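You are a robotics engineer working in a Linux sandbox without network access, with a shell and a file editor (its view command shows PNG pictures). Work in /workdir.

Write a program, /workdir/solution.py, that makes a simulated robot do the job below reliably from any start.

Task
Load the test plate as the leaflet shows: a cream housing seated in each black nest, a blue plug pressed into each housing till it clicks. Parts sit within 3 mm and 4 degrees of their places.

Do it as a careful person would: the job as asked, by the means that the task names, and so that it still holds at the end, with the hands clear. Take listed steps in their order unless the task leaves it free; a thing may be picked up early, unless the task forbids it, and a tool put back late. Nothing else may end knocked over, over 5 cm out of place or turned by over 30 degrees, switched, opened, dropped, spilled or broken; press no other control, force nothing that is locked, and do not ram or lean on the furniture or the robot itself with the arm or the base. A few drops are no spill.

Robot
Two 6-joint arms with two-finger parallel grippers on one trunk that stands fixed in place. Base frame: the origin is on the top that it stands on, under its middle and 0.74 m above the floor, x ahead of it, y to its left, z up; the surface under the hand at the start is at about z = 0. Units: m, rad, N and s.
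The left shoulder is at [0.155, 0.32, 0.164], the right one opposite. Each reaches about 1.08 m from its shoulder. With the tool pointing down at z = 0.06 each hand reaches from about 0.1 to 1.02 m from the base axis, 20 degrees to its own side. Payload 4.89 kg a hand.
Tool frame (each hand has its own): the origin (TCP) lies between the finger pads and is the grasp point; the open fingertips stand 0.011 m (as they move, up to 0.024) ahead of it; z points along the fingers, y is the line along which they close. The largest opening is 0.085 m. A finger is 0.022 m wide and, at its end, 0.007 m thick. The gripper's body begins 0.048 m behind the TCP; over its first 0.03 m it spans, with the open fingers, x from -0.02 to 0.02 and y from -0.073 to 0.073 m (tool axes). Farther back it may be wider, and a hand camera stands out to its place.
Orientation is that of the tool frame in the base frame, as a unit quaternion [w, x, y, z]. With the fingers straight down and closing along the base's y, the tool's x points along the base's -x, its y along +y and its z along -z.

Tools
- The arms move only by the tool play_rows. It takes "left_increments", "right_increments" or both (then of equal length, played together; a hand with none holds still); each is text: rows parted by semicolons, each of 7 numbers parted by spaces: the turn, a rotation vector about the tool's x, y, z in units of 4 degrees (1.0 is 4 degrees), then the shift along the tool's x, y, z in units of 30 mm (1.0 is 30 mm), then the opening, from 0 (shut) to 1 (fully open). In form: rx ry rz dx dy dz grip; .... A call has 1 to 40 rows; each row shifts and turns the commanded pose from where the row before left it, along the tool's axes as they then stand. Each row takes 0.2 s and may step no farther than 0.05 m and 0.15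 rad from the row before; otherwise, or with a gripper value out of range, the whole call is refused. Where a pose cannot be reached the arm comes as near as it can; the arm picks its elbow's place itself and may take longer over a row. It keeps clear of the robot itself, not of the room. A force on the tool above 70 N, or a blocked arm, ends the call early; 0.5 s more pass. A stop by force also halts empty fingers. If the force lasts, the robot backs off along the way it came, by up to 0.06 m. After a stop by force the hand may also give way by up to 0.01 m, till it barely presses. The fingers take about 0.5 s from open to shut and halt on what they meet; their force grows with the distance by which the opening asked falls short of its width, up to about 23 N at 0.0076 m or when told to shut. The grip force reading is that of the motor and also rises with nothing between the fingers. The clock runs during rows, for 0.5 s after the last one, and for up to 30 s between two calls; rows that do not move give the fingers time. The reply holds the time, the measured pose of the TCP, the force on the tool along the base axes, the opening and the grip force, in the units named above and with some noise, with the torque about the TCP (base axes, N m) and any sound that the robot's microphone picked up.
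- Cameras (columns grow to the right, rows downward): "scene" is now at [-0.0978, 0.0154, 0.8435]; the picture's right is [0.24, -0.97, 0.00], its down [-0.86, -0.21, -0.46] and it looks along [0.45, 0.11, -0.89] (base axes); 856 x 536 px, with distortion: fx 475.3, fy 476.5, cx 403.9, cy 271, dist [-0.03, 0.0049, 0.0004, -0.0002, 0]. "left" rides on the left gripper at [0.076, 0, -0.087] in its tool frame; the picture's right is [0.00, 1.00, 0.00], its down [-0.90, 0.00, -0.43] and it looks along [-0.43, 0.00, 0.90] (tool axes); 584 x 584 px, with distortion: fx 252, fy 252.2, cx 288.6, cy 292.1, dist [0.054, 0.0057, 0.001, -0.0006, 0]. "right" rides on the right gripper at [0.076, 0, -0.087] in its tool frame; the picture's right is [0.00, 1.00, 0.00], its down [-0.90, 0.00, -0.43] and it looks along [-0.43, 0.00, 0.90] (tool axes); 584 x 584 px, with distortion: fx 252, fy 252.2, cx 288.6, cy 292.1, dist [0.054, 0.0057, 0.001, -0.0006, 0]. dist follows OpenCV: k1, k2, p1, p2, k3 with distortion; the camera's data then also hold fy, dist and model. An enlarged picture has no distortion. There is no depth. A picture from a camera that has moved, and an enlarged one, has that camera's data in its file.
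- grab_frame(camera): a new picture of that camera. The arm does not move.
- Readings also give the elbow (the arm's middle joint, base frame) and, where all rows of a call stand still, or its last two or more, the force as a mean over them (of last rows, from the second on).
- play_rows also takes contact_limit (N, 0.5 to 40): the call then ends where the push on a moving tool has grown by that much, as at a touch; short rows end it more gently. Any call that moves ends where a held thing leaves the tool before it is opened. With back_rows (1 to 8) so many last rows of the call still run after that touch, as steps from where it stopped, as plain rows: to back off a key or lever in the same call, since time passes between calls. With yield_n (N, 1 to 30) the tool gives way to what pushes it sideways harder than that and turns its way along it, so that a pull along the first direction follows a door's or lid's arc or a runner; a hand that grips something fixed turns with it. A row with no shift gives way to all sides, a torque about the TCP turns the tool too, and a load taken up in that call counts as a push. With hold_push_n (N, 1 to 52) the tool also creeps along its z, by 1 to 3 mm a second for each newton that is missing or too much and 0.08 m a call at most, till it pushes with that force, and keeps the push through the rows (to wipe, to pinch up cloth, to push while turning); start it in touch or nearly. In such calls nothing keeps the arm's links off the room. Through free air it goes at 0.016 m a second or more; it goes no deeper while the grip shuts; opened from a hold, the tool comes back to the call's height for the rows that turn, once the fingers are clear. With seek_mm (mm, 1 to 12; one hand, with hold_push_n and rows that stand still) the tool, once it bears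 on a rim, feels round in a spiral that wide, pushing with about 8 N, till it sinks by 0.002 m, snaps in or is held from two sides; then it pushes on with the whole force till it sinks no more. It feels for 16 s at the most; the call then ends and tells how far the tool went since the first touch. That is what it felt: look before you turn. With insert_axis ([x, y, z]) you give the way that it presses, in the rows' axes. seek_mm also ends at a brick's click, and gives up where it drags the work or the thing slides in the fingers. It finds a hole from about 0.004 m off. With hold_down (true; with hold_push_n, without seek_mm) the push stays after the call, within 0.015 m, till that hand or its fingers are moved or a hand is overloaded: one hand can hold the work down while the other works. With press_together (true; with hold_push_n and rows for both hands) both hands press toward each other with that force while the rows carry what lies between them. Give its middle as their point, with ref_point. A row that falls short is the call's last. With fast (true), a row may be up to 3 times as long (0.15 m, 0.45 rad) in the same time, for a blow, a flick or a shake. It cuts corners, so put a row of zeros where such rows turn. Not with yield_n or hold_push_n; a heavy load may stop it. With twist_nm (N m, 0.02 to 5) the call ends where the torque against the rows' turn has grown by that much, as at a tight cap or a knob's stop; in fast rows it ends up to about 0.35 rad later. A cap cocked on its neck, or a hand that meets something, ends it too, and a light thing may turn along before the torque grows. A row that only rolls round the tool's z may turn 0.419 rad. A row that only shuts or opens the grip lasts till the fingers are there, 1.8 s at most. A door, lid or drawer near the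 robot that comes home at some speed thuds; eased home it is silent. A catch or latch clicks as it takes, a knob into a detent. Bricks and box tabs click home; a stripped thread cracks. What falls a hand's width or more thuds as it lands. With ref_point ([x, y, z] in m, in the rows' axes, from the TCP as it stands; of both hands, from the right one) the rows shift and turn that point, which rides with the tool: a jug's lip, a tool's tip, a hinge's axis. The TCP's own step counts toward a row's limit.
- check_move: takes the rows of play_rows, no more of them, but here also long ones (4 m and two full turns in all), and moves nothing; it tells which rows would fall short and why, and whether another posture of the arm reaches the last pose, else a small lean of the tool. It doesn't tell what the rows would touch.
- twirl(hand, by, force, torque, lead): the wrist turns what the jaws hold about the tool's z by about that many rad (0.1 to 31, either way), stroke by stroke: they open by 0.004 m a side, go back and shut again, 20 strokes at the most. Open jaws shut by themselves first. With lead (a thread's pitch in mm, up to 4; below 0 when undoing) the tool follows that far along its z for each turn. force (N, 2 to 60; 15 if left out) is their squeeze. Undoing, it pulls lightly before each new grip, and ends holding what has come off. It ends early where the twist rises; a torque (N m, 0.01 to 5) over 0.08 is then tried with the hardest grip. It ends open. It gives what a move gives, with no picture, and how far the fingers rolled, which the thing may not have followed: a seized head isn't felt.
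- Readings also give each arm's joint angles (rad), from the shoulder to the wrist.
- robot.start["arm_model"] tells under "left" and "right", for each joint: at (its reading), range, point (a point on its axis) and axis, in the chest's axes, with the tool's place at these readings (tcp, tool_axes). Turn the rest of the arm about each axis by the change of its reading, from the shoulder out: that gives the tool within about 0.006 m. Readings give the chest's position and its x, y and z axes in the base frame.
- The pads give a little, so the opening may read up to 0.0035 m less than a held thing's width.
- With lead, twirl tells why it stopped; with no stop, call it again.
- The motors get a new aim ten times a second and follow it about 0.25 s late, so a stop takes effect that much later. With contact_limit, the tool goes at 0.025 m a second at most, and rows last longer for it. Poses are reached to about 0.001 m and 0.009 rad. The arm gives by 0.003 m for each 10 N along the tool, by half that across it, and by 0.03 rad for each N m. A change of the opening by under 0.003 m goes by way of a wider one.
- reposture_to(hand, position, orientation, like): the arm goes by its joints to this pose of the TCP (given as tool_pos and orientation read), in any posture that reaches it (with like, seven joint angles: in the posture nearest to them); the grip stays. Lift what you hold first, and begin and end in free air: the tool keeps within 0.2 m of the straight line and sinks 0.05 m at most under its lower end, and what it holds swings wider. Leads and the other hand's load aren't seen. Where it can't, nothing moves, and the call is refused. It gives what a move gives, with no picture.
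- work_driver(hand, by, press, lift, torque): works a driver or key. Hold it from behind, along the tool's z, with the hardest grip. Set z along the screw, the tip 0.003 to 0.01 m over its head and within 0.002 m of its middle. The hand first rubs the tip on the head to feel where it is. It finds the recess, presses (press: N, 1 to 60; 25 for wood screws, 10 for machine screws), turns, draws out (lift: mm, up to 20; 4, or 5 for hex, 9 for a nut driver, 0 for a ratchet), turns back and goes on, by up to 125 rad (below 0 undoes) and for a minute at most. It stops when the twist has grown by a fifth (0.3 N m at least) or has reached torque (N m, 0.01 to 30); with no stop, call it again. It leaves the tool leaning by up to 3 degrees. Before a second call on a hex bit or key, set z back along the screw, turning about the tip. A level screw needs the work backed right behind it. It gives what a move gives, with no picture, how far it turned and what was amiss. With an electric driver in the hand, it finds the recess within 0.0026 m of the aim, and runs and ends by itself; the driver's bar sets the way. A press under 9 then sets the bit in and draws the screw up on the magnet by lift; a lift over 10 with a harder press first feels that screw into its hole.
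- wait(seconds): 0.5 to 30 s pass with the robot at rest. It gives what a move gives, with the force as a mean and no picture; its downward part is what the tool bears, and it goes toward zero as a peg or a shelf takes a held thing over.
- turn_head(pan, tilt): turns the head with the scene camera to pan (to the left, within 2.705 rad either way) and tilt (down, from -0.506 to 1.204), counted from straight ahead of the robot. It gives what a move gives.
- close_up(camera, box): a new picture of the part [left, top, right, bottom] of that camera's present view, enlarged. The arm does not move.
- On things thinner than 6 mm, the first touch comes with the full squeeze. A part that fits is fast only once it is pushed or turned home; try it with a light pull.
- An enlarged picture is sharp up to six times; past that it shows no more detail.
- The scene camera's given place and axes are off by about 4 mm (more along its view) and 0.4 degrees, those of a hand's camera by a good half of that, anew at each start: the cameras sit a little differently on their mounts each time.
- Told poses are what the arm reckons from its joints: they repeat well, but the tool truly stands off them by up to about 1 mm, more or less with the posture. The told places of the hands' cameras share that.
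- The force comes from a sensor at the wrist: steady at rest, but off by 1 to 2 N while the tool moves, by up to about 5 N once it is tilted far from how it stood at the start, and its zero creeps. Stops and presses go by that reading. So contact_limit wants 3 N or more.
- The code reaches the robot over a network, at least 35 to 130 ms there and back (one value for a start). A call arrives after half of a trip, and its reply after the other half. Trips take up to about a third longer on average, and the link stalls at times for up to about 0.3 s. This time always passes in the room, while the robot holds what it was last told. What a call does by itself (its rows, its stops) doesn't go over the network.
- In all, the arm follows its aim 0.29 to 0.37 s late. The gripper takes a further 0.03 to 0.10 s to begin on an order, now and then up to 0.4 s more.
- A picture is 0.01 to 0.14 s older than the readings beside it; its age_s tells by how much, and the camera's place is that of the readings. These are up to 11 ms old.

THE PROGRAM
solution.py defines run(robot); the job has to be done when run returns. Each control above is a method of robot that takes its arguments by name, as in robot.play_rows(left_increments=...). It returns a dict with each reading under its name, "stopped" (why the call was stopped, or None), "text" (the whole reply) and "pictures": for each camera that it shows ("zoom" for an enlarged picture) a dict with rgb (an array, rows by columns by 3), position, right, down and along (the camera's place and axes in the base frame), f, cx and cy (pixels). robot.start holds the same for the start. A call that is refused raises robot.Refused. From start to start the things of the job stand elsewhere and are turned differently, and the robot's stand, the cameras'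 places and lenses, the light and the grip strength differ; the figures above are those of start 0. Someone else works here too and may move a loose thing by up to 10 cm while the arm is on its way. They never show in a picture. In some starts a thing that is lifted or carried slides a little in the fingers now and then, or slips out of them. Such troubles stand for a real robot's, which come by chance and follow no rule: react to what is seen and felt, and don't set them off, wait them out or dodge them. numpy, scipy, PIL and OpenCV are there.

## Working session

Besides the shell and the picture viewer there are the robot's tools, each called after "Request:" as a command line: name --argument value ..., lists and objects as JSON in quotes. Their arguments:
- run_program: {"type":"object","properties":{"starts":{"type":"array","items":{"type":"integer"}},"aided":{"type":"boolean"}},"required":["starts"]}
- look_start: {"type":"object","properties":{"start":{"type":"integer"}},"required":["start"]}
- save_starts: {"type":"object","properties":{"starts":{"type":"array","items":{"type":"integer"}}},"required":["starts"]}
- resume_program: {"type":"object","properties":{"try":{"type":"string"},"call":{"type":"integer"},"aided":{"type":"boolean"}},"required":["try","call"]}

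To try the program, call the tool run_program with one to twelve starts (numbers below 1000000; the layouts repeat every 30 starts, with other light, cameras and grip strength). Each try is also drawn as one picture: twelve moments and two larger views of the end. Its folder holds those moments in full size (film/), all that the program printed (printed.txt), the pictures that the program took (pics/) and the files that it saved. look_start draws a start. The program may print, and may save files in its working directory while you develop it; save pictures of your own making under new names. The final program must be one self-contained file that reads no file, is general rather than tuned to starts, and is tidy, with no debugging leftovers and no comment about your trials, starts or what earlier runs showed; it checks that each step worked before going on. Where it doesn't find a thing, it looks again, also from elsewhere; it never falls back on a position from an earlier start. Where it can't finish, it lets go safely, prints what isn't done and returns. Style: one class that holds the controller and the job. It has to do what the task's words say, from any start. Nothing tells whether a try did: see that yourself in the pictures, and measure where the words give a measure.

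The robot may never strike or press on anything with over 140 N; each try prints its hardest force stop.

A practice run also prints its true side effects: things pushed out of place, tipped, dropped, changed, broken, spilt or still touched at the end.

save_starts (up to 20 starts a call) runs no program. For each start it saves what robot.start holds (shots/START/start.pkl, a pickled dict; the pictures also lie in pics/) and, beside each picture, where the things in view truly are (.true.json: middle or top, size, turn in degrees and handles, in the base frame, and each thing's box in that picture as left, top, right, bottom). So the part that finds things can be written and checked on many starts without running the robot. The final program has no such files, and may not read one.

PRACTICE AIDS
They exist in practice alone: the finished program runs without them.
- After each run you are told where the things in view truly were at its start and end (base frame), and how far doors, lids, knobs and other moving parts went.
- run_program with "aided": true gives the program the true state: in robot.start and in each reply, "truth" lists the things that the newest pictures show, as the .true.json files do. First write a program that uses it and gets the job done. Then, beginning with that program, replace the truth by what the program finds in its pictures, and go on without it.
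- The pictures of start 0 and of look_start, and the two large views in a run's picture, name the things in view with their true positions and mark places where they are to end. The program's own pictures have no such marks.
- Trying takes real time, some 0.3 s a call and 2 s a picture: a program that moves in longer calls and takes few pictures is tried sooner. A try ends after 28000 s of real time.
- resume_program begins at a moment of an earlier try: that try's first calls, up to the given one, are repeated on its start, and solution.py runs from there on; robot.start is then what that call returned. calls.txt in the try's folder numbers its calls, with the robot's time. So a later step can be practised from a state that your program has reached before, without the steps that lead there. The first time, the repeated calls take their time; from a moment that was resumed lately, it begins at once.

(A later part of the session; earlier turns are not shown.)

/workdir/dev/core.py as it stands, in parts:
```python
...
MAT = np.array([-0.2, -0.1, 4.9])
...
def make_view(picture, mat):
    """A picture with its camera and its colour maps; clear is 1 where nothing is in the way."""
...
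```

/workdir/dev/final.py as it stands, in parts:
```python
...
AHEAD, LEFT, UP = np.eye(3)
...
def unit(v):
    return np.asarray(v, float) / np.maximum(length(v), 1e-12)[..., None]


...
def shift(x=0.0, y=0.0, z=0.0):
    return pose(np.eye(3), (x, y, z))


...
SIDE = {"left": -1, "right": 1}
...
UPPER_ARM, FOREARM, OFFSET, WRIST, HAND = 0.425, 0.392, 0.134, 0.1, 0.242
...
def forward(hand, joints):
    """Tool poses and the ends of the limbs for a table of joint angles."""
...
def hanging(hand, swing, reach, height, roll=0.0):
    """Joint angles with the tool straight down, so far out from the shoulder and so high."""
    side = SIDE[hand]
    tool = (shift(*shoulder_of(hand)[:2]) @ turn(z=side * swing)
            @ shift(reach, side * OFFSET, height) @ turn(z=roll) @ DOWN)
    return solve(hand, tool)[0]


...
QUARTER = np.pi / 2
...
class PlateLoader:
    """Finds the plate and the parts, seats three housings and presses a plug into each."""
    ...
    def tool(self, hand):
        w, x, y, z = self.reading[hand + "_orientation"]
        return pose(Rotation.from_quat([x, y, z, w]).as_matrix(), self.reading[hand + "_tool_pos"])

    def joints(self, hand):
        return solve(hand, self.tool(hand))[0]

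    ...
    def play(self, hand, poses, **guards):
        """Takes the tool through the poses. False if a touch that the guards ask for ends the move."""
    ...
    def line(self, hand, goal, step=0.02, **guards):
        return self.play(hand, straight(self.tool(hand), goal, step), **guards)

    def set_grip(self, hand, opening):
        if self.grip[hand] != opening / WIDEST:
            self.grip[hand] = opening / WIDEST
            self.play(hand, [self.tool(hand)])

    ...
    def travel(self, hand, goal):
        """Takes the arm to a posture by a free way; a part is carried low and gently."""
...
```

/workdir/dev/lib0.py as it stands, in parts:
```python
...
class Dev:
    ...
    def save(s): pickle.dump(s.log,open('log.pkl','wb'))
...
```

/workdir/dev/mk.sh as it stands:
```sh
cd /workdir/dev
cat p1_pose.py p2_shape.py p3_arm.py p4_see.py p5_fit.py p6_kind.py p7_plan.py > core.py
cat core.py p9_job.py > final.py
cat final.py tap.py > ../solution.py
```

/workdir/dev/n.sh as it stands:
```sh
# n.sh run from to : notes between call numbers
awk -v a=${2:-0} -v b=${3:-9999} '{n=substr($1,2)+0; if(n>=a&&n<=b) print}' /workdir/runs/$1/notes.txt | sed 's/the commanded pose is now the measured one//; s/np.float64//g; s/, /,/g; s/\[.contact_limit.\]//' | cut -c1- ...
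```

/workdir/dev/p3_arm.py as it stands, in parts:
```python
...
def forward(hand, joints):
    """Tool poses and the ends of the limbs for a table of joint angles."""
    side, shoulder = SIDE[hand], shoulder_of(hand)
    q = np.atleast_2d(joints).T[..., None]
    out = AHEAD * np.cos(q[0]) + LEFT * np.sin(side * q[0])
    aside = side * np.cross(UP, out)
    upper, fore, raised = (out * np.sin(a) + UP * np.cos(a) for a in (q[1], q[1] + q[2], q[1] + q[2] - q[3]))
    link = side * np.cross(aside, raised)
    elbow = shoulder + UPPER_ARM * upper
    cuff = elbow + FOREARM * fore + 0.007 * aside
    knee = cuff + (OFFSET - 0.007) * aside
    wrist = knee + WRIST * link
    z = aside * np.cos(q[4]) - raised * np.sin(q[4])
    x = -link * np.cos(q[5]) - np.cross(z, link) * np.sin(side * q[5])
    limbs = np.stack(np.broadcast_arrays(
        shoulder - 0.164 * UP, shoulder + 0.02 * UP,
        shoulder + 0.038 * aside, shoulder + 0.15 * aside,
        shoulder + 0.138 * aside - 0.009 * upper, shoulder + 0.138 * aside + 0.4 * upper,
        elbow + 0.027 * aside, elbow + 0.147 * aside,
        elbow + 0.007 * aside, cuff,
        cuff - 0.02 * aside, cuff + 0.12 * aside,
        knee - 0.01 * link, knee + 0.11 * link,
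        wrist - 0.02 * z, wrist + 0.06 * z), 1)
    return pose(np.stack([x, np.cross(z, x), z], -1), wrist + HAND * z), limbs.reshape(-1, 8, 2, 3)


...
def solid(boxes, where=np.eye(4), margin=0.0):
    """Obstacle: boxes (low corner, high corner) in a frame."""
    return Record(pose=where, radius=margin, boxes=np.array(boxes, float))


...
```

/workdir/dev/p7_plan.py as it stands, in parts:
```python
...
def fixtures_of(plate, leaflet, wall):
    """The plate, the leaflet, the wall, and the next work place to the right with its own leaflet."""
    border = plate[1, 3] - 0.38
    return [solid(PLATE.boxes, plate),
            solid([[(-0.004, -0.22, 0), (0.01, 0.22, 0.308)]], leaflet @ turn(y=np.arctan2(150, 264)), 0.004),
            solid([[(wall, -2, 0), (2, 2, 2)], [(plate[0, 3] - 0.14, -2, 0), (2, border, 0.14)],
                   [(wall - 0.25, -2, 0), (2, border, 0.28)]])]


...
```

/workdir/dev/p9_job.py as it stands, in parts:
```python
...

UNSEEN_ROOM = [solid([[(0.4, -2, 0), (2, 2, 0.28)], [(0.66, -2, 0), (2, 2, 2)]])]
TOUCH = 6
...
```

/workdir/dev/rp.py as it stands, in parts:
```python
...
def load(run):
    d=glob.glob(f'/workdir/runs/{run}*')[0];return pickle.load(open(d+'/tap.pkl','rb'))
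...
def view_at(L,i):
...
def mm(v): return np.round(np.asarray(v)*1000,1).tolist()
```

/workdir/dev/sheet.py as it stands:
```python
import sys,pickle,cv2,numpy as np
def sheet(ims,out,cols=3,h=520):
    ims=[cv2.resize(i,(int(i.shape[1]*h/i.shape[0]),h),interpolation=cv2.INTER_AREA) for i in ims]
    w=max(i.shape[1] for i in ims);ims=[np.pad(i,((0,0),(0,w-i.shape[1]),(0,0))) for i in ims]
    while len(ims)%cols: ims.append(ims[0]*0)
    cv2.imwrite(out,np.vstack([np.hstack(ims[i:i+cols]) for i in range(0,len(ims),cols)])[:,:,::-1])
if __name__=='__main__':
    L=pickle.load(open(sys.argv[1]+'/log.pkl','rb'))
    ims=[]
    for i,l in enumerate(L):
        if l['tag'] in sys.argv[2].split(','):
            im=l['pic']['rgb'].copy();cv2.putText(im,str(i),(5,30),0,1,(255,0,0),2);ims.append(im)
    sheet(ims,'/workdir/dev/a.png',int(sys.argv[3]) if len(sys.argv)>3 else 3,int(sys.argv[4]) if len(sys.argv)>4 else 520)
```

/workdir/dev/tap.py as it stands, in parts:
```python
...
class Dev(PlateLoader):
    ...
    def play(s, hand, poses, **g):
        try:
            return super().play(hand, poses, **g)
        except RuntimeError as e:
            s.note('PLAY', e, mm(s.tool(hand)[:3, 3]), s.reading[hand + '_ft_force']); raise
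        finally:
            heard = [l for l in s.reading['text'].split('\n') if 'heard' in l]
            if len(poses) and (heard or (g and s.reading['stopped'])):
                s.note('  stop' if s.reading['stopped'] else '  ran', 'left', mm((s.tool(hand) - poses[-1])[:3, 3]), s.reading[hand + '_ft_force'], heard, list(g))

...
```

```bash
cd /workdir/dev && python3 - <<'EOF'
from rp import *
import glob,os
for d in sorted(glob.glob('/workdir/runs/*/tap.pkl')):
    L=pickle.load(open(d,'rb'))
    for i,(n,a,r) in enumerate(L):
        for l in r.get('text','').split('\n'):
            if 'leant' in l: print(d.split('/')[-2],i,l, r.get('stopped') and r['stopped'][:60])
EOF
cd /workdir && python3 -c "
from PIL import Image
a=Image.open('runs/020_start32/film/00_0s.png');b=Image.open('runs/020_start32/film/10_282s.png');c=Image.open('runs/020_start32/pics/000_right.png');d=Image.open('runs/020_start36/film/04_102s.png')
print(a.size)
im=Image.new('RGB',(a.width*2,a.height+584));im.paste(a,(0,0));im.paste(b,(a.width,0));im.paste(c,(0,a.height));im.paste(d,(a.width,a.height));im.save('/tmp/a.png')"
```

```text
020_start32 114 the right forearm leant on something, up to 73 N stopped in row 4 (right hand): the arm was blocked (forearm 
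020_start32 115 the right forearm leant on something, up to 7 N None
020_start32 117 the right forearm leant on something, up to 33 N stopped in row 2 (right hand): the arm was blocked; the comm
020_start36 34 the left forearm leant on something, up to 45 N stopped in row 4 (left hand): the arm was blocked (forearm o
020_start36 52 the left forearm leant on something, up to 70 N stopped in row 6 (left hand): the arm was blocked (forearm o
020_start36 53 the left forearm leant on something, up to 12 N None
020_start36 70 the left forearm leant on something, up to 71 N stopped in row 3 (left hand): the arm was blocked (forearm o
020_start36 71 the left forearm leant on something, up to 7 N None
(640, 400)
```

View /tmp/a.png

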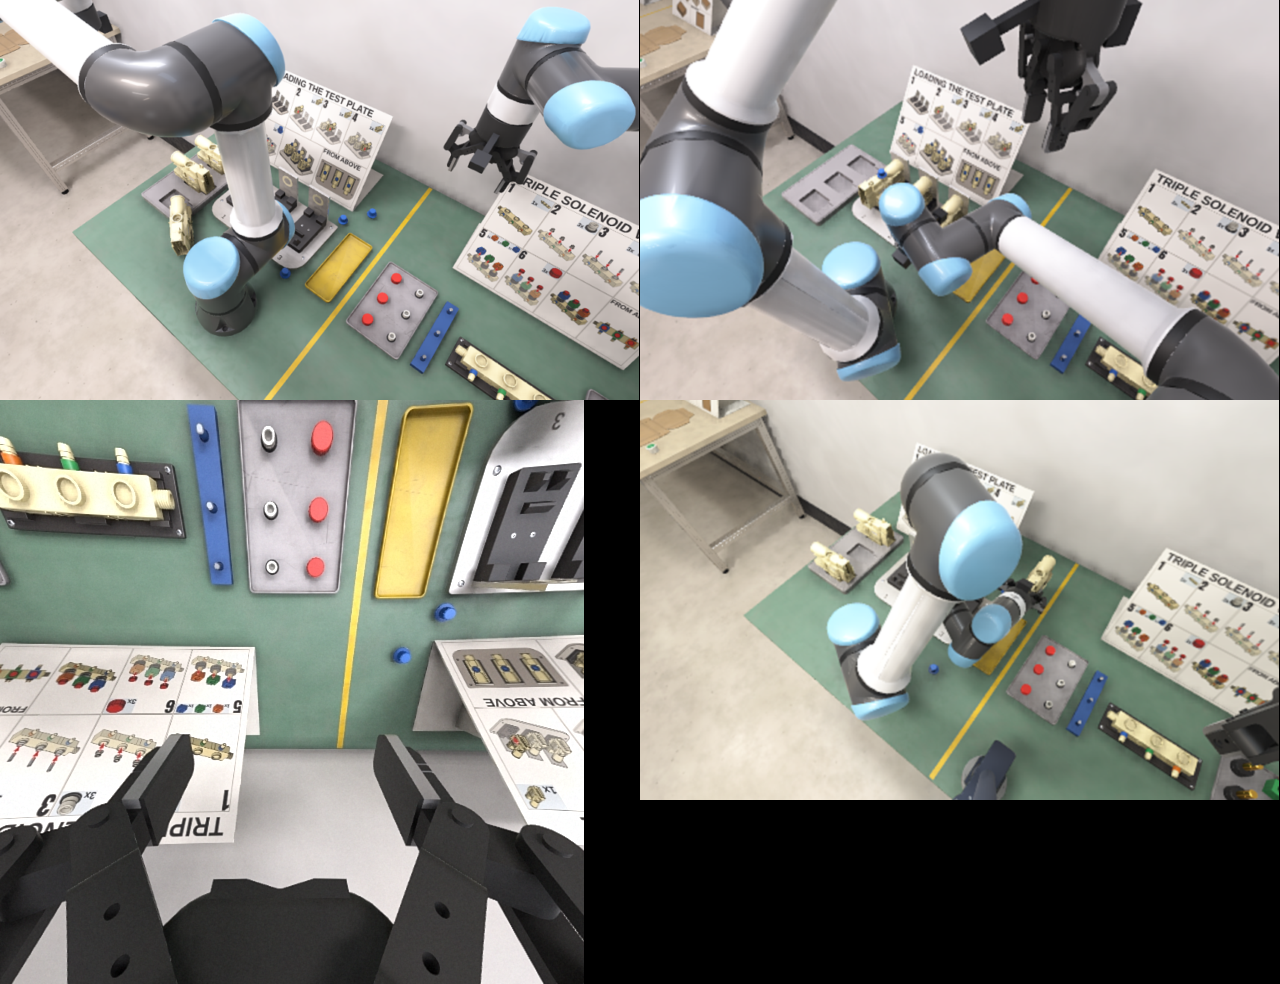

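```bash
cd /workdir && cp solution.py /tmp/solution_keep.py && cat > solution.py <<'EOF'
def run(robot):
    for pan,tilt in ((-0.9,0.5),(-1.7,0.5),(-2.5,0.5),(1.7,0.5),(0,0.1)):
        robot.turn_head(pan=pan,tilt=tilt)
        robot.grab_frame(camera='scene')
    print(robot.start['arm_model']['right'])
EOF
```

```text
(no output)
```

Request:
run_program --starts '[32]' --aided true

```text
start 32: the program ran to its end; ended at 12 s after 10 calls; force stops 0; side effects: none; picture: runs/021_start32/film.png
truly, at the start (base frame, m): valve housing middle [0.13, 0.67, 0.057], turned -129.0 degrees; valve housing middle [0.284, 0.797, 0.06], turned -90.0 degrees; valve housing middle [0.381, 0.798, 0.06], turned -90.0 degrees; test plug middle [0.218, 0.363, 0.013], turned 145.0 degrees; test plug middle [0.53, 0.29, 0.013], turned -88.0 degrees; test plug middle [0.456, 0.344, 0.013], turned 148.0 degrees; retaining cap middle [0.388, 0.127, 0.012], turned 90.0 degrees; diaphragm middle [0.388, 0.06, 0.012], turned 90.0 degrees; plunger middle [0.388, -0.02, 0.018], turned 90.0 degrees; retaining cap middle [0.318, 0.127, 0.012], turned 90.0 degrees; diaphragm middle [0.318, 0.06, 0.012], turned 90.0 degrees; plunger middle [0.318, -0.02, 0.018], turned 90.0 degrees; diaphragm tray middle [0.318, 0.095, 0.005], turned -90.0 degrees; plunger holder middle [0.318, -0.02, 0.007], turned -90.0 degrees; pocket tray middle [0.284, 0.796, 0.011], turned -90.0 degrees; leaflet middle [0.612, -0.185, 0.133], turned -90.0 degrees
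truly, at the end (base frame, m): valve housing middle [0.13, 0.67, 0.057], turned -129.0 degrees; valve housing middle [0.284, 0.797, 0.06], turned -90.0 degrees; valve housing middle [0.381, 0.798, 0.06], turned -90.0 degrees; test plug middle [0.218, 0.363, 0.013], turned 145.0 degrees; test plug middle [0.53, 0.29, 0.013], turned -88.0 degrees; test plug middle [0.456, 0.344, 0.013], turned 148.0 degrees; retaining cap middle [0.388, 0.127, 0.012], turned 90.0 degrees; diaphragm middle [0.388, 0.06, 0.012], turned 90.0 degrees; plunger middle [0.388, -0.02, 0.018], turned 90.0 degrees; retaining cap middle [0.318, 0.127, 0.012], turned 90.0 degrees; diaphragm middle [0.318, 0.06, 0.012], turned 90.0 degrees; plunger middle [0.318, -0.02, 0.018], turned 90.0 degrees; diaphragm tray middle [0.318, 0.095, 0.005], turned -90.0 degrees; plunger holder middle [0.318, -0.02, 0.007], turned -90.0 degrees; pocket tray middle [0.284, 0.796, 0.011], turned -90.0 degrees; leaflet middle [0.612, -0.185, 0.133], turned -90.0 degrees
{'at': [0.6812, 0.3454, 0.0, 1.10968, 1.45491, 1.5708, 0.68138], 'range': [[-2.96706, 2.96706], [-1.65806, 1.95477], [0.0, 0.0], [0.03491, 2.86234], [-1.15192, 4.76475], [-2.96706, 2.96706], [-3.05433, 3.05433]], 'point': [[0.06, -0.42, 0.0], [-0.0269, -0.3128, 0.0], [-0.0269, -0.3128, 0.0], [0.1674, -0.3239, 0.3999], [0.4699, -0.0787, 0.4452], [0.3899, 0.0199, 0.4452], [0.4676, 0.0829, 0.3452]], 'axis': [[0.0, 0.0, 1.0], [-0.6297, 0.7768, 0.0], [0.0, 0.0, 0.0], [-0.6297, 0.7768, 0.0], [0.6297, -0.7768, 0.0], [-0.7768, -0.6297, 0.0001], [-0.0001, -0.0001, -1.0]], 'slides': [False, False, False, False, False, False, False], 'tcp': [0.4676, 0.0829, 0.2031], 'tool_axes': [[-1.0, 0.0003, 0.0001], [0.0003, 1.0, -0.0001], [-0.0001, -0.0001, -1.0]]}
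```

```bash
cd /workdir && ls runs/021_start32/pics && python3 -c "
from PIL import Image
import glob
fs=sorted(glob.glob('runs/021_start32/pics/*scene.png'))[1:]
print(fs)
im=Image.new('RGB',(1284,402*((len(fs)+1)//2)))
for k,f in enumerate(fs): im.paste(Image.open(f).resize((642,402)),(k%2*642,k//2*402))
im.save('/tmp/a.png')"
```

```text
000_left.json
000_left.png
000_right.json
000_right.png
000_scene.json
000_scene.png
002_scene.json
002_scene.png
004_scene.json
004_scene.png
006_scene.json
006_scene.png
008_scene.json
008_scene.png
010_scene.json
010_scene.png
['runs/021_start32/pics/002_scene.png', 'runs/021_start32/pics/004_scene.png', 'runs/021_start32/pics/006_scene.png', 'runs/021_start32/pics/008_scene.png', 'runs/021_start32/pics/010_scene.png']
```

View /tmp/a.png

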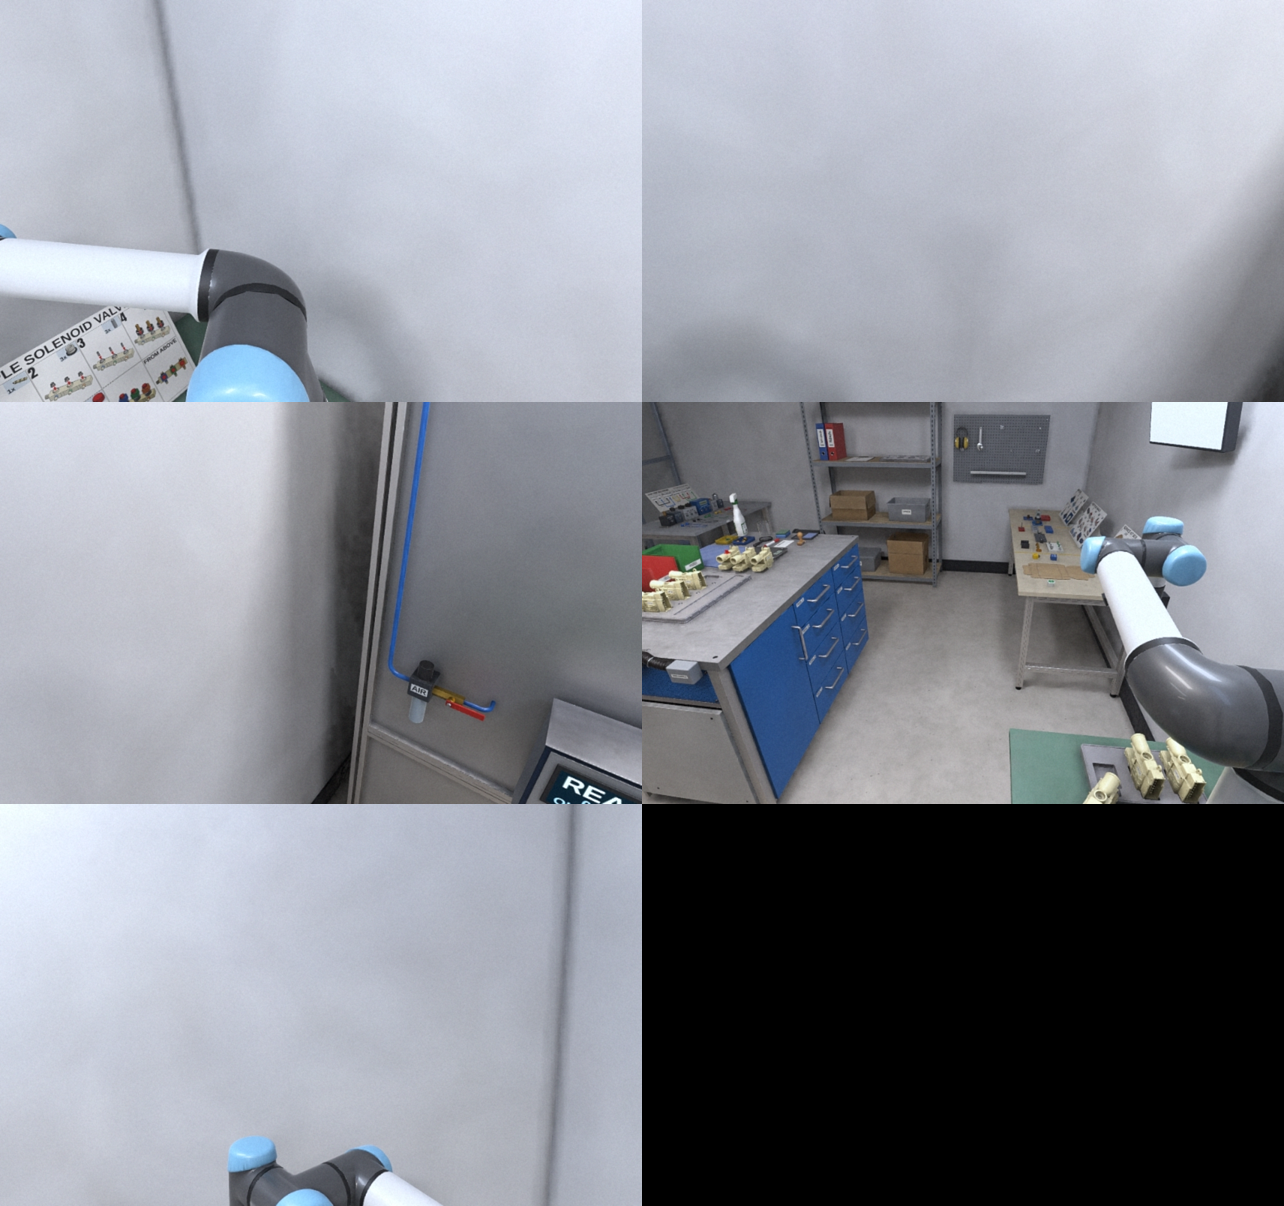

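```bash
cd /workdir/dev && cat lay.py | head -40; cat t2.py; python3 - <<'EOF'
from rp import *
import json
from PIL import Image
def pic(f):
    j=json.load(open(f+'.json')); j['rgb']=np.array(Image.open(f+'.png').convert('RGB')); return j
p=pic('/workdir/runs/021_start32/pics/002_scene'); v=make_view(p,MAT)
def ray(v,u,w):
    return v.axes@np.array([(u-v.centre[0])/v.focal[0],(w-v.centre[1])/v.focal[1],1])
s=856/642
for u,w in ((158,2),(198,245),(205,320),(322,378),(358,400)):
    r=ray(v,u*s,w*s); print((u,w),'on z=0:',mm(v.eye-r*v.eye[2]/r[2]),'dir',np.degrees(np.arctan2(r[1],r[0])).round(2))
print(v.eye)
EOF
```

```text
import json,pickle,numpy as np
def things(s):
    T={}
    for c in ('scene','left','right'):
        for t in json.load(open(f'/workdir/shots/{s}/pics/000_{c}.true.json'))['things']:
            T[(t['name'],tuple(t['centre']))]=t
    return [T[k] for k in sorted(T)]
if __name__=='__main__':
  for s in range(30):
    o=[]
    for t in things(s):
        c=t['centre'];n={'valve housing':'H','test plug':'p','leaflet':'L','pocket tray':'T'}.get(t['name'],t['name'])
        o.append(f"{n}({c[0]*1000:.0f},{c[1]*1000:.0f}"+(f",{t['yaw']:.0f}" if n!='p' else '')+(f",t{t['tilt']}" if t['tilt']>2 else '')+")")
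    print(s,' '.join(o))
exec(open('core.py').read());exec(open('p9_job.py').read())
import pickle,time,sys,glob
from lay import things
PL={0:(.304,.064),7:(.305,.114)}
for k,v in {(.355,.114):(1,8,9,10,18,21,23,26,27),(.355,.514):(2,28,29),(.355,.064):(3,13,20,24),(.305,.364):(4,14,15,22),(.355,.414):(5,6,11,17,19,25),(.355,.164):(12,16)}.items():
    for s in v: PL[s]=k
def hpose(t): return shift(*t['centre'])@turn(z=t['yaw']*DEGREE)@turn(y=-t['tilt']*DEGREE)@shift(z=-.052)
class Fake:
    def __init__(s,st): s.start=st
class Dry(PlateLoader):
    def play(self,hand,poses,**g):
        T=poses[-1];r=dict(self.reading);r[hand+'_tool_pos']=T[:3,3];x,y,z,w=Rotation.from_matrix(T[:3,:3]).as_quat();r[hand+'_orientation']=[w,x,y,z]
        r[hand+'_opening']=self.grip[hand]*WIDEST;self.reading=r;self.n=getattr(self,'n',0)+len(poses);return True
def world(s):
    st=pickle.load(open(f'/workdir/shots/{s}/start.pkl','rb'));J=Dry(Fake(st));T=things(s)
    if s==28: T=T+[dict(name='test plug',centre=[.198,.445,.013],tilt=0)]
    for k,c,y in ((6,(.594,.497),-88),(14,(.561,.477),-86)):
        if s==k: T=T+[dict(name='leaflet',centre=[*c,.133],yaw=y)]
    P=J.plate=shift(*PL[s]);L=[t for t in T if t['name']=='leaflet' and abs(t['centre'][1]-P[1,3])<.3]
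    L=shift(*L[0]['centre'][:2])@turn(z=(L[0]['yaw']+90)*DEGREE)@shift(-.0965) if L else P@shift(.18,.06)
    J.fixtures=fixtures_of(P,L,P[0,3]+.39)
    for t in T:
        if t['name']=='valve housing': J.parts.append(new_part(HOUSINGS,hpose(t),.006))
        if t['name']=='test plug': J.parts.append(new_part(PLUGS,shift(*t['centre'])@turn(x=t['tilt']*DEGREE)@shift(z=-.013),.006))
    R=BENCH-P[:3,3];x,y=R[...,0],R[...,1]
    J.bare=(x>-.42)&(x<.38)&(y<.42)&(y>-.33)&~((x>-.13)&(x<.075)&(abs(y)<.18))&~((BENCH[...,0]>L[0,3])&(abs(BENCH[...,1]-L[1,3])<.22))&~((abs(x+.03)<.11)&(abs(y+.25)<.06))&~((abs(x+.02)<.17)&(abs(y-.3)<.1))
    for p in J.parts: J.bare&=length((BENCH-p.pose[:3,3])[...,:2])>(.08 if p.kind is HOUSINGS else .02)
    return J
def dry(J,s):
    t0=time.time();o=[]
    for h in SIDE:
        J.line(h,shift(z=.4-J.tool(h)[2,3])@J.tool(h))
    for n in range(14):
        if not J.open_places(): break
        m=J.choose_move()
        if m is None: o.append('NONE');break
        p,h,g=m.part,m.hand,m.part.kind.grasps
        lean=lambda T:round(angle_between(T[:3,2],-UP)/DEGREE)
        G=p.pose@g.tool[m.first];G2=m.goal@g.tool[m.second]
        o.append(f"{h[0].upper()}{p.kind.name[0]}({p.pose[0,3]*1000:.0f},{p.pose[1,3]*1000:.0f})>{m.nest if m.nest is not None else tuple(np.round(m.goal[:2,3]*1000).astype(int).tolist())}:{lean(G)}/{m.cost:.1f}")
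        try:
            J.park(OTHER[h],m.postures[OTHER[h]]);J.set_grip(h,g.opening[m.first])
            J.travel(h,solve(h,G@shift(z=-p.kind.hover))[0]);J.set_grip(h,g.width[m.first]);J.line(h,m.lift)
            J.held=Record(hand=h,part=p,pose=inverse(g.tool[m.first]),width=0)
            J.travel(h,solve(h,m.hover)[0]);J.held=None;p.pose=m.goal;p.nest=m.nest;p.handled+=1;p.margin=.001
            J.set_grip(h,g.opening[m.first]);J.line(h,G2@shift(z=-p.kind.hover))
        except RuntimeError as e: o.append('!!'+str(e));break
    print(s,' '.join(o),J.n,round(time.time()-t0),flush=True)
if __name__=='__main__':
    for s in map(int,sys.argv[1:]): dry(world(s),s)
(158, 2) on z=0: [-87443.8, 54833.5, 0.0] dir -32.15
(198, 245) on z=0: [1034.6, -783.4, 0.0] dir -32.03
(205, 320) on z=0: [672.6, -536.6, 0.0] dir -30.93
(322, 378) on z=0: [253.8, -604.1, 0.0] dir -56.18
(358, 400) on z=0: [144.1, -611.1, 0.0] dir -65.4
[-0.1027 -0.072   0.8913]
```

```bash
cd /workdir && cat dev/final.py > solution.py && cat >> solution.py <<'EOF'

def run(robot):
    J=PlateLoader(robot); h='left'
    def go(q):
        q0=J.joints(h); n=int(np.abs(q-q0).max()/0.04)+2
        J.play(h,list(forward(h,np.linspace(q0,q,n)[1:])[0]))
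    def conf(swing,cx,cz,pitch,q5,roll):
        # cuff at horizontal reach cx from the shoulder, height cz
        height=cz-0.164
        bend=np.arccos((cx**2+height**2-UPPER_ARM**2-FOREARM**2)/(2*UPPER_ARM*FOREARM))
        lift=np.arctan2(cx,height)-np.arctan2(FOREARM*np.sin(bend),UPPER_ARM+FOREARM*np.cos(bend))
        return np.array([swing,lift,bend,lift+bend-pitch,q5,roll])
    def push(name,**g):
        T=J.tool(h)
        try: J.line(h,shift(x=0.13)@T,0.0034,**g); why=J.reading['stopped']
        except RuntimeError as e: why=str(e)
        q=J.joints(h); tools,limbs=forward(h,q); l=limbs[0]
        print(name,(why or '')[17:75],'|',[x for x in J.reading['text'].split('\n') if 'leant' in x],'q',q.round(3).tolist(),'tcp',J.tool(h)[:3,3].round(4).tolist())
        J.line(h,T,0.01)
    for hand in SIDE: J.line(hand,shift(z=0.45-J.tool(hand)[2,3])@J.tool(hand),0.04)
    J.travel('right',hanging('right',0,0.3,0.62))
    J.set_grip(h,0)
    go(conf(J.joints(h)[0],0.35,0.8,0,QUARTER,0))
    go(conf(0,0.35,0.8,0,QUARTER,0))
    go(conf(0,0.35,0.6,-QUARTER,QUARTER,0)); push('tip',contact_limit=4)
    go(conf(0,0.35,0.8,0,QUARTER,0))
    go(conf(0,0.45,0.7,QUARTER,0.45,0))
    go(conf(0,0.54,0.6,QUARTER,0.45,0)); push('A')
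    go(conf(0,0.54,0.6,QUARTER,QUARTER,0)); push('C')
    go(conf(0,0.54,0.6,QUARTER,0.45,0))
    go(conf(0,0.52,0.6,2.3,0.45,0)); push('B')
    go(conf(0,0.52,0.75,QUARTER,0.45,0))
    go(conf(0,0.54,0.75,QUARTER,0.45,0)); push('A2')
    go(conf(0,0.45,0.6,QUARTER,0.45,0))
    go(conf(0.6,0.64,0.6,QUARTER,0.45,0)); push('capside')
    go(conf(0,0.45,0.6,QUARTER,0.45,0))
    go(conf(0,0.45,0.6,QUARTER,2.0,0))
    go(conf(-0.6,0.56,0.6,2.0,2.0,0)); push('kneeside')
EOF
```

```text
(no output)
```

Request:
run_program --starts '[32]' --aided true

```text
start 32: the program ran to its end; ended at 160 s after 36 calls; force stops 0; side effects: none; picture: runs/022_start32/film.png
truly, at the start (base frame, m): valve housing middle [0.13, 0.67, 0.057], turned -129.0 degrees; valve housing middle [0.284, 0.797, 0.06], turned -90.0 degrees; valve housing middle [0.381, 0.798, 0.06], turned -90.0 degrees; test plug middle [0.218, 0.363, 0.013], turned 145.0 degrees; test plug middle [0.53, 0.29, 0.013], turned -88.0 degrees; test plug middle [0.456, 0.344, 0.013], turned 148.0 degrees; retaining cap middle [0.388, 0.127, 0.012], turned 90.0 degrees; diaphragm middle [0.388, 0.06, 0.012], turned 90.0 degrees; plunger middle [0.388, -0.02, 0.018], turned 90.0 degrees; retaining cap middle [0.318, 0.127, 0.012], turned 90.0 degrees; diaphragm middle [0.318, 0.06, 0.012], turned 90.0 degrees; plunger middle [0.318, -0.02, 0.018], turned 90.0 degrees; diaphragm tray middle [0.318, 0.095, 0.005], turned -90.0 degrees; plunger holder middle [0.318, -0.02, 0.007], turned -90.0 degrees; pocket tray middle [0.284, 0.796, 0.011], turned -90.0 degrees; leaflet middle [0.612, -0.185, 0.133], turned -90.0 degrees
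truly, at the end (base frame, m): valve housing middle [0.13, 0.67, 0.057], turned -129.0 degrees; valve housing middle [0.284, 0.797, 0.06], turned -90.0 degrees; valve housing middle [0.381, 0.798, 0.06], turned -90.0 degrees; test plug middle [0.218, 0.363, 0.013], turned 145.0 degrees; test plug middle [0.53, 0.29, 0.013], turned -88.0 degrees; test plug middle [0.456, 0.344, 0.013], turned 148.0 degrees
tip  (left hand): the force on the tool changed by as much as  | [] q [-0.002, 0.077, 1.463, 3.112, 1.566, -0.003] tcp [0.7265, 0.2862, 0.7002]
A  (left hand): the arm was blocked (forearm on something ou | ['the left forearm leant on something, up to 63 N'] q [0.001, 0.557, 0.822, -0.202, 0.447, -0.008] tcp [0.5636, 0.0674, 0.5006]
C  (left hand): the arm was blocked (forearm on something ou | ['the left forearm leant on something, up to 52 N'] q [-0.0, 0.558, 0.818, -0.195, 1.571, -0.003] tcp [0.4277, 0.2861, 0.5003]
B  (left hand): the arm was blocked (forearm on something ou | ['the left forearm leant on something, up to 56 N'] q [-0.003, 0.595, 0.758, -0.944, 0.452, 0.002] tcp [0.5368, 0.0698, 0.5959]
A2  | [] q [0.0, 0.749, 0.05, -0.776, 0.448, -0.008] tcp [0.5251, 0.0677, 0.6489]
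capside  | [] q [0.54, nan, nan, nan, 0.512, 0.004] tcp [0.3746, -0.1706, 0.4993]
kneeside  | [] q [-0.177, 0.225, 1.281, -0.192, 2.003, 0.002] tcp [0.3171, 0.4328, 0.5324]
```

```bash
cd /workdir && cat dev/final.py > solution.py && cat >> solution.py <<'EOF'

def run(robot):
    J=PlateLoader(robot)
    def go(h,q):
        q0=J.joints(h); n=int(np.abs(q-q0).max()/0.05)+2
        J.play(h,list(forward(h,np.linspace(q0,q,n)[1:])[0]))
    def conf(swing,cx,cz,pitch,q5,roll):
        height=cz-0.164
        bend=np.arccos((cx**2+height**2-UPPER_ARM**2-FOREARM**2)/(2*UPPER_ARM*FOREARM))
        lift=np.arctan2(cx,height)-np.arctan2(FOREARM*np.sin(bend),UPPER_ARM+FOREARM*np.cos(bend))
        return np.array([swing,lift,bend,lift+bend-pitch,q5,roll])
    def push(h,name,way,wall):
        T=J.tool(h); way=np.array(way,float); line=[]
        def ends(): return (wall-forward(h,J.joints(h))[1][0,4:]@way)*1000
        J.line(h,shift(*way*max(ends().min()/1000-0.095,0))@T,0.01)
        goal=J.tool(h)
        for k in range(30):
            goal=shift(*way*0.0025)@goal
            try: J.play(h,[goal])
            except RuntimeError as e: line=[str(e)[17:60]];break
            line=[x for x in J.reading['text'].split('\n') if 'leant' in x]
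            if line: break
        q=J.joints(h); l=forward(h,q)[1][0]
        print(name,line,'q',q.round(2).tolist(),'gaps',ends().round(0).tolist(),'dirs',(unit(l[4:,1]-l[4:,0])@way).round(2).tolist())
        J.line(h,T,0.02)
    for hand in SIDE: J.line(hand,shift(z=0.45-J.tool(hand)[2,3])@J.tool(hand),0.04)
    J.travel('right',hanging('right',0,0.3,0.62))
    h='left';J.set_grip(h,0)
    go(h,conf(J.joints(h)[0],0.35,0.8,0,QUARTER,0))
    go(h,conf(0,0.35,0.8,0,QUARTER,0))
    go(h,conf(0,0.45,0.7,QUARTER,0.45,0))
    go(h,conf(0,0.54,0.6,QUARTER,0.45,0)); push(h,'A',AHEAD,0.7495)
    go(h,conf(0,0.52,0.6,2.3,0.45,0)); push(h,'B',AHEAD,0.7495)
    go(h,conf(0,0.5,0.5,2.6,0.45,0)); push(h,'B2',AHEAD,0.7495)
    go(h,conf(0,0.5,0.6,QUARTER,0.45,0))
    go(h,conf(0,0.5,0.6,1.2,QUARTER,0)); push(h,'wrist3back',AHEAD,0.7495)
    go(h,conf(0,0.45,0.6,2.0,2.0,0))
    go(h,conf(-0.7,0.55,0.6,2.0,2.0,0)); push(h,'kneeside',AHEAD,0.7495)
    h='right'
    go(h,conf(0,0.5,0.65,0,QUARTER,0)); push(h,'cap',-LEFT,0.607)
EOF
```

```text
(no output)
```

Request:
run_program --starts '[32]'

```text
start 32: the program crashed; ended at 162 s after 110 calls; force stops 0; side effects: none; picture: runs/023_start32/film.png
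truly, at the start (base frame, m): valve housing middle [0.13, 0.67, 0.057], turned -129.0 degrees; valve housing middle [0.284, 0.797, 0.06], turned -90.0 degrees; valve housing middle [0.381, 0.798, 0.06], turned -90.0 degrees; test plug middle [0.218, 0.363, 0.013], turned 145.0 degrees; test plug middle [0.53, 0.29, 0.013], turned -88.0 degrees; test plug middle [0.456, 0.344, 0.013], turned 148.0 degrees; retaining cap middle [0.388, 0.127, 0.012], turned 90.0 degrees; diaphragm middle [0.388, 0.06, 0.012], turned 90.0 degrees; plunger middle [0.388, -0.02, 0.018], turned 90.0 degrees; retaining cap middle [0.318, 0.127, 0.012], turned 90.0 degrees; diaphragm middle [0.318, 0.06, 0.012], turned 90.0 degrees; plunger middle [0.318, -0.02, 0.018], turned 90.0 degrees; diaphragm tray middle [0.318, 0.095, 0.005], turned -90.0 degrees; plunger holder middle [0.318, -0.02, 0.007], turned -90.0 degrees; pocket tray middle [0.284, 0.796, 0.011], turned -90.0 degrees; leaflet middle [0.612, -0.185, 0.133], turned -90.0 degrees
truly, at the end (base frame, m): valve housing middle [0.13, 0.67, 0.057], turned -129.0 degrees; valve housing middle [0.284, 0.797, 0.06], turned -90.0 degrees; valve housing middle [0.381, 0.798, 0.06], turned -90.0 degrees; test plug middle [0.218, 0.363, 0.013], turned 145.0 degrees; test plug middle [0.53, 0.29, 0.013], turned -88.0 degrees; test plug middle [0.456, 0.344, 0.013], turned 148.0 degrees
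A ['(left hand): the arm was blocked (forearm o'] q [0.0, 0.56, 0.82, -0.2, 0.45, -0.01] gaps [[465.0, 80.0], [80.0, 81.0], [80.0, 82.0], [73.0, 108.0]] dirs [0.98, -0.0, -0.01, -0.44]
B ['(left hand): the arm was blocked (forearm o'] q [0.0, 0.55, 0.83, -0.93, 0.45, -0.01] gaps [[466.0, 80.0], [80.0, 80.0], [74.0, 155.0], [142.0, 167.0]] dirs [0.98, -0.0, -0.68, -0.32]
B2 ['(left hand): the arm was blocked (forearm o'] q [-0.0, 0.54, 1.1, -0.95, 0.45, 0.0] gaps [[471.0, 80.0], [80.0, 80.0], [71.0, 174.0], [161.0, 179.0]] dirs [1.0, 0.0, -0.86, -0.23]
wrist3back ['the left wrist leant on something, up to 47 N'] q [0.0, 0.51, 0.9, 0.19, 1.57, -0.01] gaps [[483.0, 96.0], [96.0, 96.0], [100.0, 58.0], [42.0, 117.0]] dirs [0.99, -0.0, 0.35, -0.94]
Traceback (most recent call last):
  File "solution.py", line 1568, in run
    go(h,conf(-0.7,0.55,0.6,2.0,2.0,0)); push(h,'kneeside',AHEAD,0.7495)
                                         ~~~~^^^^^^^^^^^^^^^^^^^^^^^^^^^
  File "solution.py", line 1549, in push
    try: J.play(h,[goal])
         ~~~~~~^^^^^^^^^^
  File "solution.py", line 1046, in play
    self.reading = self.robot.play_rows(**{hand + "_increments": text}, **guards)
                   ~~~~~~~~~~~~~~~~~~~~^^^^^^^^^^^^^^^^^^^^^^^^^^^^^^^^^^^^^^^^^^
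Refused: row 1 steps farther than a row can; nothing moved
```

```bash
cd /workdir/dev && python3 - <<'EOF'
import re
s=open('p3_arm.py').read()
s=s.replace("elbow + 0.007 * aside, cuff,\n","elbow + 0.007 * aside, cuff + 0.022 * fore,\n")
open('p3_arm.py','w').write(s)
s=open('p7_plan.py').read()
s=s.replace('''"""The plate, the leaflet, the wall, and the next work place to the right with its own leaflet."""''','''"""The plate, the leaflet, the walls ahead and to the right, and the next work place with its own leaflet."""''')
s=s.replace('''solid([[(wall, -2, 0), (2, 2, 2)], [(plate[0, 3] - 0.14, -2, 0), (2, border, 0.14)],
                   [(wall - 0.25, -2, 0), (2, border, 0.28)]])]''','''solid([[(wall, -2, 0), (2, 2, 2)], [(-2, -2, 0), (2, border - 0.73, 2)],
                   [(plate[0, 3] - 0.14, -2, 0), (2, border, 0.14)], [(wall - 0.25, -2, 0), (2, border, 0.28)]])]''')
open('p7_plan.py','w').write(s)
s=open('p9_job.py').read()
s=s.replace("[(0.66, -2, 0), (2, 2, 2)]])]","[(0.66, -2, 0), (2, 2, 2)], [(-2, -2, 0), (2, -0.59, 2)]])]")
open('p9_job.py','w').write(s)
s=open('tap.py').read()
s=s.replace("if 'heard' in l]","if 'heard' in l or 'leant' in l]")
open('tap.py','w').write(s)
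EOF
sh mk.sh; (OMP_NUM_THREADS=1 python3 t2.py $(seq 0 29) > /tmp/dry1.txt 2>&1 &) ; sh n.sh 020_start33 0 120 200
```

```text
[18 t41] plate [357.0,61.1,0.0] -0.3 False leaflet [536.2,101.1,0.1]
[18 t41] mounts {'left': ([0.2,1.8,2.5],(0.79)),'right': ([2.0,0.2,-2.9],(0.83))}
[18 t41] found housing[161.9,234.6,49.8] y84.7 t0.7 | err[-1.1,-2.4,-2.2] y84.0 t0
[18 t41] found housing[364.5,360.8,57.9] y-87.1 t1.6 | err[0.5,-2.2,-2.1] y-87.0 t0
[18 t41] found housing[462.1,366.1,59.2] y-86.5 t0.9 | err[1.1,-1.9,-0.8] y-87.0 t0
[18 t41] found plug[483.0,96.7,14.7] y-0.0 t1.7 | err[1.0,-0.3,1.7] y58.0 t0
[18 t41] found plug[494.2,-25.8,14.3] y0.1 t2.2 | err[-2.8,-3.8,1.3] y167.0 t0
[18 t41] found plug[419.7,-223.6,14.5] y0.0 t6.3 | err[-2.3,-6.6,-2.5] y88.0 t2
[21 t56] plate [353.3,61.6,-0.0] -0.2 True leaflet [535.8,101.1,0.2]
[21 t56] mounts {'left': ([0.2,1.8,2.5],(0.79)),'right': ([2.0,0.2,-2.9],(0.83))}
[21 t56] MOVE right housing [162.5,234.4] > 0 [334.3,171.7] cost 0.40 lean 1 g0 10.8s
[26 t76] again housing[162.8,235.0,52.5] y84.1 t1.2 | err[-0.2,-2.0,0.5] y84.0 t0 [0.53] []
[29 t85]   grip 0.0488
[33 t92] held housing[317.3,172.1,134.1] y179.3 t2.8 | err[1.3,0.1,-0.9] y180.0 t1 0.76 moved [1.3,-1.1,3.9] [0.4 2.7 0.3]
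[33 t92] plate [354.9,65.5] -0.31 [0.79]
[36 t100]   stop left [-0.1,-0.6,10.8] [-0.2,0.4,-0.2] [] 
[39 t104]   stop left [0.1,0.2,10.6] [0.3,0.2,-0.2] [] 
[42 t108]   stop left [-0.2,0.1,10.1] [-0.5,0.4,-0.4] [] 
[45 t112]   stop left [-1.1,-0.1,10.4] [0.1,0.8,-0.6] [] 
[48 t116]   stop left [-0.3,0.4,10.4] [-0.3,0.5,0.7] [] 
[49 t117] RECOVER RuntimeError: the housing doesn't go into its nest
[53 t127]   stop left [-0.2,0.4,11.2] [-0.4,0.4,0.7] [] 
[55 t130] MOVE right housing [163.2,234.6] > 0 [336.0,175.6] cost 0.59 lean 1 g2 12.6s
[58 t145] again housing[162.7,235.1,52.7] y83.8 t0.4 | err[0.7,-1.9,0.7] y84.0 t0 [0.54] []
[61 t155]   grip 0.0488
[65 t162] held housing[319.3,175.1,137.2] y179.0 t1.7 | err[0.3,0.1,-0.8] y179.0 t1 0.68 moved [-0.2,-0.0,1.8] [-0.   1.5  0.4]
[65 t162] plate [354.8,65.0] -0.3 [0.82]
[68 t171]   stop left [0.7,0.2,3.5] [0.0,0.4,-1.0] [] 
[72 t175] plate [354.9,65.1] -0.31 [0.78]
[72 t175] place housing[335.8,175.5,83.2] y-179.9 t0.0 | err[0.8,0.5,0.2] y-180.0 t0 [0.5] [0.31]
[72 t175] MOVE right housing [365.8,361.6] > 1 [335.4,65.2] cost 0.36 lean 2 g4 6.5s
[75 t187] again housing[365.0,360.9,60.2] y-87.8 t0.2 | err[1.0,-2.1,0.2] y-87.0 t0 [0.53] []
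[78 t196]   grip 0.0492
[82 t205] held housing[321.1,63.6,134.1] y179.9 t0.6 | err[-1.9,-2.4,-0.9] y-180.0 t1 0.71 moved [0.3,-2.1,3.9] [0.1 0.6 0.2]
[82 t205] plate [352.9,62.2] -0.29 [0.8]
[85 t213]   stop left [-0.3,0.4,3.5] [0.1,0.6,0.5] [] 
[89 t218] plate [353.1,62.1] -0.25 [0.67]
[89 t218] place housing[331.9,62.5,83.2] y179.7 t0.0 | err[-2.1,-2.5,0.2] y-180.0 t0 [0.53] [0.38]
[89 t218] MOVE left housing [462.0,367.0] > 2 [333.1,-47.8] cost 0.27 lean 1 g4 2.2s
[94 t232] again housing[460.9,366.2,60.3] y-87.2 t0.3 | err[-0.1,-1.8,0.3] y-87.0 t0 [0.51] []
[97 t242]   grip 0.0492
[101 t253] held housing[318.5,-48.0,131.9] y179.6 t0.3 | err[-0.5,-1.0,-0.1] y180.0 t0 0.71 moved [-1.3,-1.1,5.6] [-0.1  0.4  0. ]
[101 t253] plate [353.6,64.3] 0.12 [0.82]
[104 t261]   stop left [-0.1,-0.6,4.0] [0.3,-1.3,0.8] [] 
[108 t266] plate [353.8,64.3] 0.13 [0.61]
[108 t266] place housing[333.4,-46.1,83.2] y-179.8 t0.0 | err[-1.6,-1.1,0.2] y-180.0 t0 [0.56] [0.43]
[108 t266] MOVE right plug [493.8,-26.2] > 0 [340.7,175.5] cost 0.35 lean 2 g173 1.3s
[113 t279] again plug[499.4,-23.9,19.0] y0.1 t0.0 | err[2.4,-1.9,6.0] y167.0 t0 [0.57] []
[116 t286]   grip 0.0176
[120 t293] plate [354.5,65.3] -0.16 [0.67]
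[120 t293] place housing[335.7,175.7,83.2] y-179.8 t0.0 | err[0.7,0.7,0.2] y-180.0 t0 [0.47] [0.17]
[120 t293] RECOVER RuntimeError: a housing isn't in its place
```

```bash
cd /workdir/dev && sh n.sh 020_start33 120 330 170 | grep -E "place|MOVE|RECOVER|again" | head -50; python3 - <<'EOF'
from rp import *
L=load('020_start33')
ims=[]
for i in (72,120):
    v=view_at(L,i)
    ims.append(v.rgb); ims.append(np.uint8(np.dstack([v.colours['cream']*255*(0.3+0.7*v.clear)]*3)))
from PIL import Image
Image.fromarray(np.vstack([np.hstack(ims[:2]),np.hstack(ims[2:])])).save('/tmp/a.png')
EOF
```

```text
[120 t293] place housing[335.7,175.7,83.2] y-179.8 t0.0 | err[0.7,0.7,0.2] y-180.0 t0 [0.47] [0.17]
[120 t293] RECOVER RuntimeError: a housing isn't in its place
[126 t307] MOVE right housing [335.7,175.7] > 0 [335.3,175.4] cost 0.08 lean 0 g0 1.9s
[130 t314] again housing[333.7,176.4,80.7] y179.5 t3.6 | err[-1.3,1.4,-2.3] y-180.0 t0 [0.27] [0.27,0.27,0.22,0.22]
[144 t346] place housing[335.2,175.5,83.2] y179.9 t0.0 | err[0.2,0.5,0.2] y-180.0 t0 [0.49] [0.28]
[144 t346] MOVE right plug [482.9,96.3] > 0 [340.1,175.5] cost 0.29 lean 2 g201 1.7s
[148 t354] again plug[484.5,95.8,18.9] y-0.0 t0.0 | err[2.5,-1.2,5.9] y58.0 t0 [0.57] []
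[155 t368] place housing[335.4,175.5,83.2] y-179.8 t0.0 | err[0.4,0.5,0.2] y-180.0 t0 [0.46] [0.17]
[155 t368] RECOVER RuntimeError: a housing isn't in its place
[161 t381] MOVE right housing [335.4,175.5] > 0 [335.4,175.3] cost 0.06 lean 0 g0 2.4s
[165 t389] again housing[335.2,175.8,84.0] y180.0 t0.6 | err[0.2,0.8,1.0] y-180.0 t0 [0.33] [0.37,0.37,0.33,0.33]
[179 t421] place housing[335.5,175.3,83.2] y179.9 t0.0 | err[0.5,0.3,0.2] y180.0 t0 [0.49] [0.32]
[179 t421] MOVE left plug [498.9,-23.4] > 0 [340.4,175.3] cost 0.37 lean 0 g201 1.5s
[184 t436] again plug[495.1,-18.7,23.1] y134.8 t0.0 | err[-2.9,3.3,10.1] y167.0 t0 [0.56] []
[189 t448] RECOVER RuntimeError: the plug has slipped out
[197 t459] MOVE left plug [420.4,-224.9] > 0 [340.4,175.3] cost 0.39 lean 6 g425 1.5s
[201 t468] again plug[419.2,-217.1,21.8] y-0.1 t0.0 | err[-2.8,-0.1,4.8] y88.0 t2 [0.47] []
[208 t484] place housing[333.5,173.7,83.2] y-180.0 t0.0 | err[-1.5,-1.3,0.2] y180.0 t0 [0.58] [0.35]
[216 t496] place plug[339.4,174.1,116.5] y-180.0 t0.0 | err[-0.6,-0.9,0.5] y98.0 t0 [0.54] [0.49]
[216 t496] MOVE left plug [484.9,95.8] > 1 [336.8,62.5] cost 0.35 lean 0 g89 0.9s
[219 t504] again plug[483.0,99.1,21.5] y157.3 t0.0 | err[1.0,2.1,8.5] y58.0 t0 [0.53] []
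[226 t518] place housing[334.6,65.1,83.2] y180.0 t0.0 | err[0.6,0.1,0.2] y-180.0 t0 [0.51] [0.24]
[234 t530] place plug[338.6,63.7,116.5] y180.0 t0.0 | err[-0.4,0.7,0.5] y13.0 t0 [0.49] [0.43]
[234 t530] MOVE right plug [109.8,228.0] > None [174.7,69.2] cost 1.92 lean 19 g237 9.6s
[239 t554] again plug[120.2,221.1,8.7] y135.2 t109.7 | err[-0.8,1.1,-4.3] y117.0 t111 [0.56] []
[252 t578] again plug[185.9,64.5,13.5] y-60.3 t57.9 | err[0.9,-1.5,-1.5] y-85.0 t59 [0.68] []
[252 t578] MOVE left plug [177.9,72.0] > 2 [338.3,-46.1] cost 1.69 lean 17 g29 0.9s
[256 t589] again plug[184.4,64.7,13.9] y-60.3 t57.9 | err[-0.6,-1.3,-1.1] y-85.0 t59 [0.71] []
[263 t605] place housing[332.2,-46.4,83.2] y-179.7 t0.0 | err[-2.8,-1.4,0.2] y-180.0 t0 [0.55] [0.4]
[272 t620] place plug[333.7,-46.1,116.5] y-179.7 t0.0 | err[-3.3,-0.1,0.5] y-34.0 t0 [0.61] [0.39]
[272 t620] RECOVER RuntimeError: a plug isn't in its place
[274 t623] MOVE right plug [333.7,-46.1] > 2 [336.7,-46.2] cost 0.55 lean 11 g230 0.7s
[279 t636] again plug[335.3,-48.3,118.3] y-179.7 t0.0 | err[-1.7,-2.3,2.3] y-34.0 t0 [0.58] []
[286 t648] place housing[333.4,-48.0,83.2] y179.6 t0.0 | err[-0.6,-3.0,-53.8] y-180.0 t1 [0.17] [0.04]
[286 t648] RECOVER RuntimeError: a housing isn't in its place
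[292 t659] MOVE right housing [333.4,-48.0] > None [160.0,-100.0] cost 0.81 lean 0 g6 10.1s
[296 t674] again housing[330.1,-49.2,81.6] y179.4 t0.5 | err[-1.9,-2.2,-1.4] y180.0 t0 [0.28] [0.3,0.3,0.29,0.29]
[299 t685] again housing[329.8,-49.3,82.6] y179.5 t0.4 | err[-2.2,-2.3,-0.4] y180.0 t0 [0.3] [0.3,0.3,0.27,0.27]
[312 t719] again housing[159.3,-99.8,53.2] y-89.7 t0.0 | err[0.3,-1.8,1.2] y-89.0 t0 [0.44] []
[312 t719] NO MOVE
```

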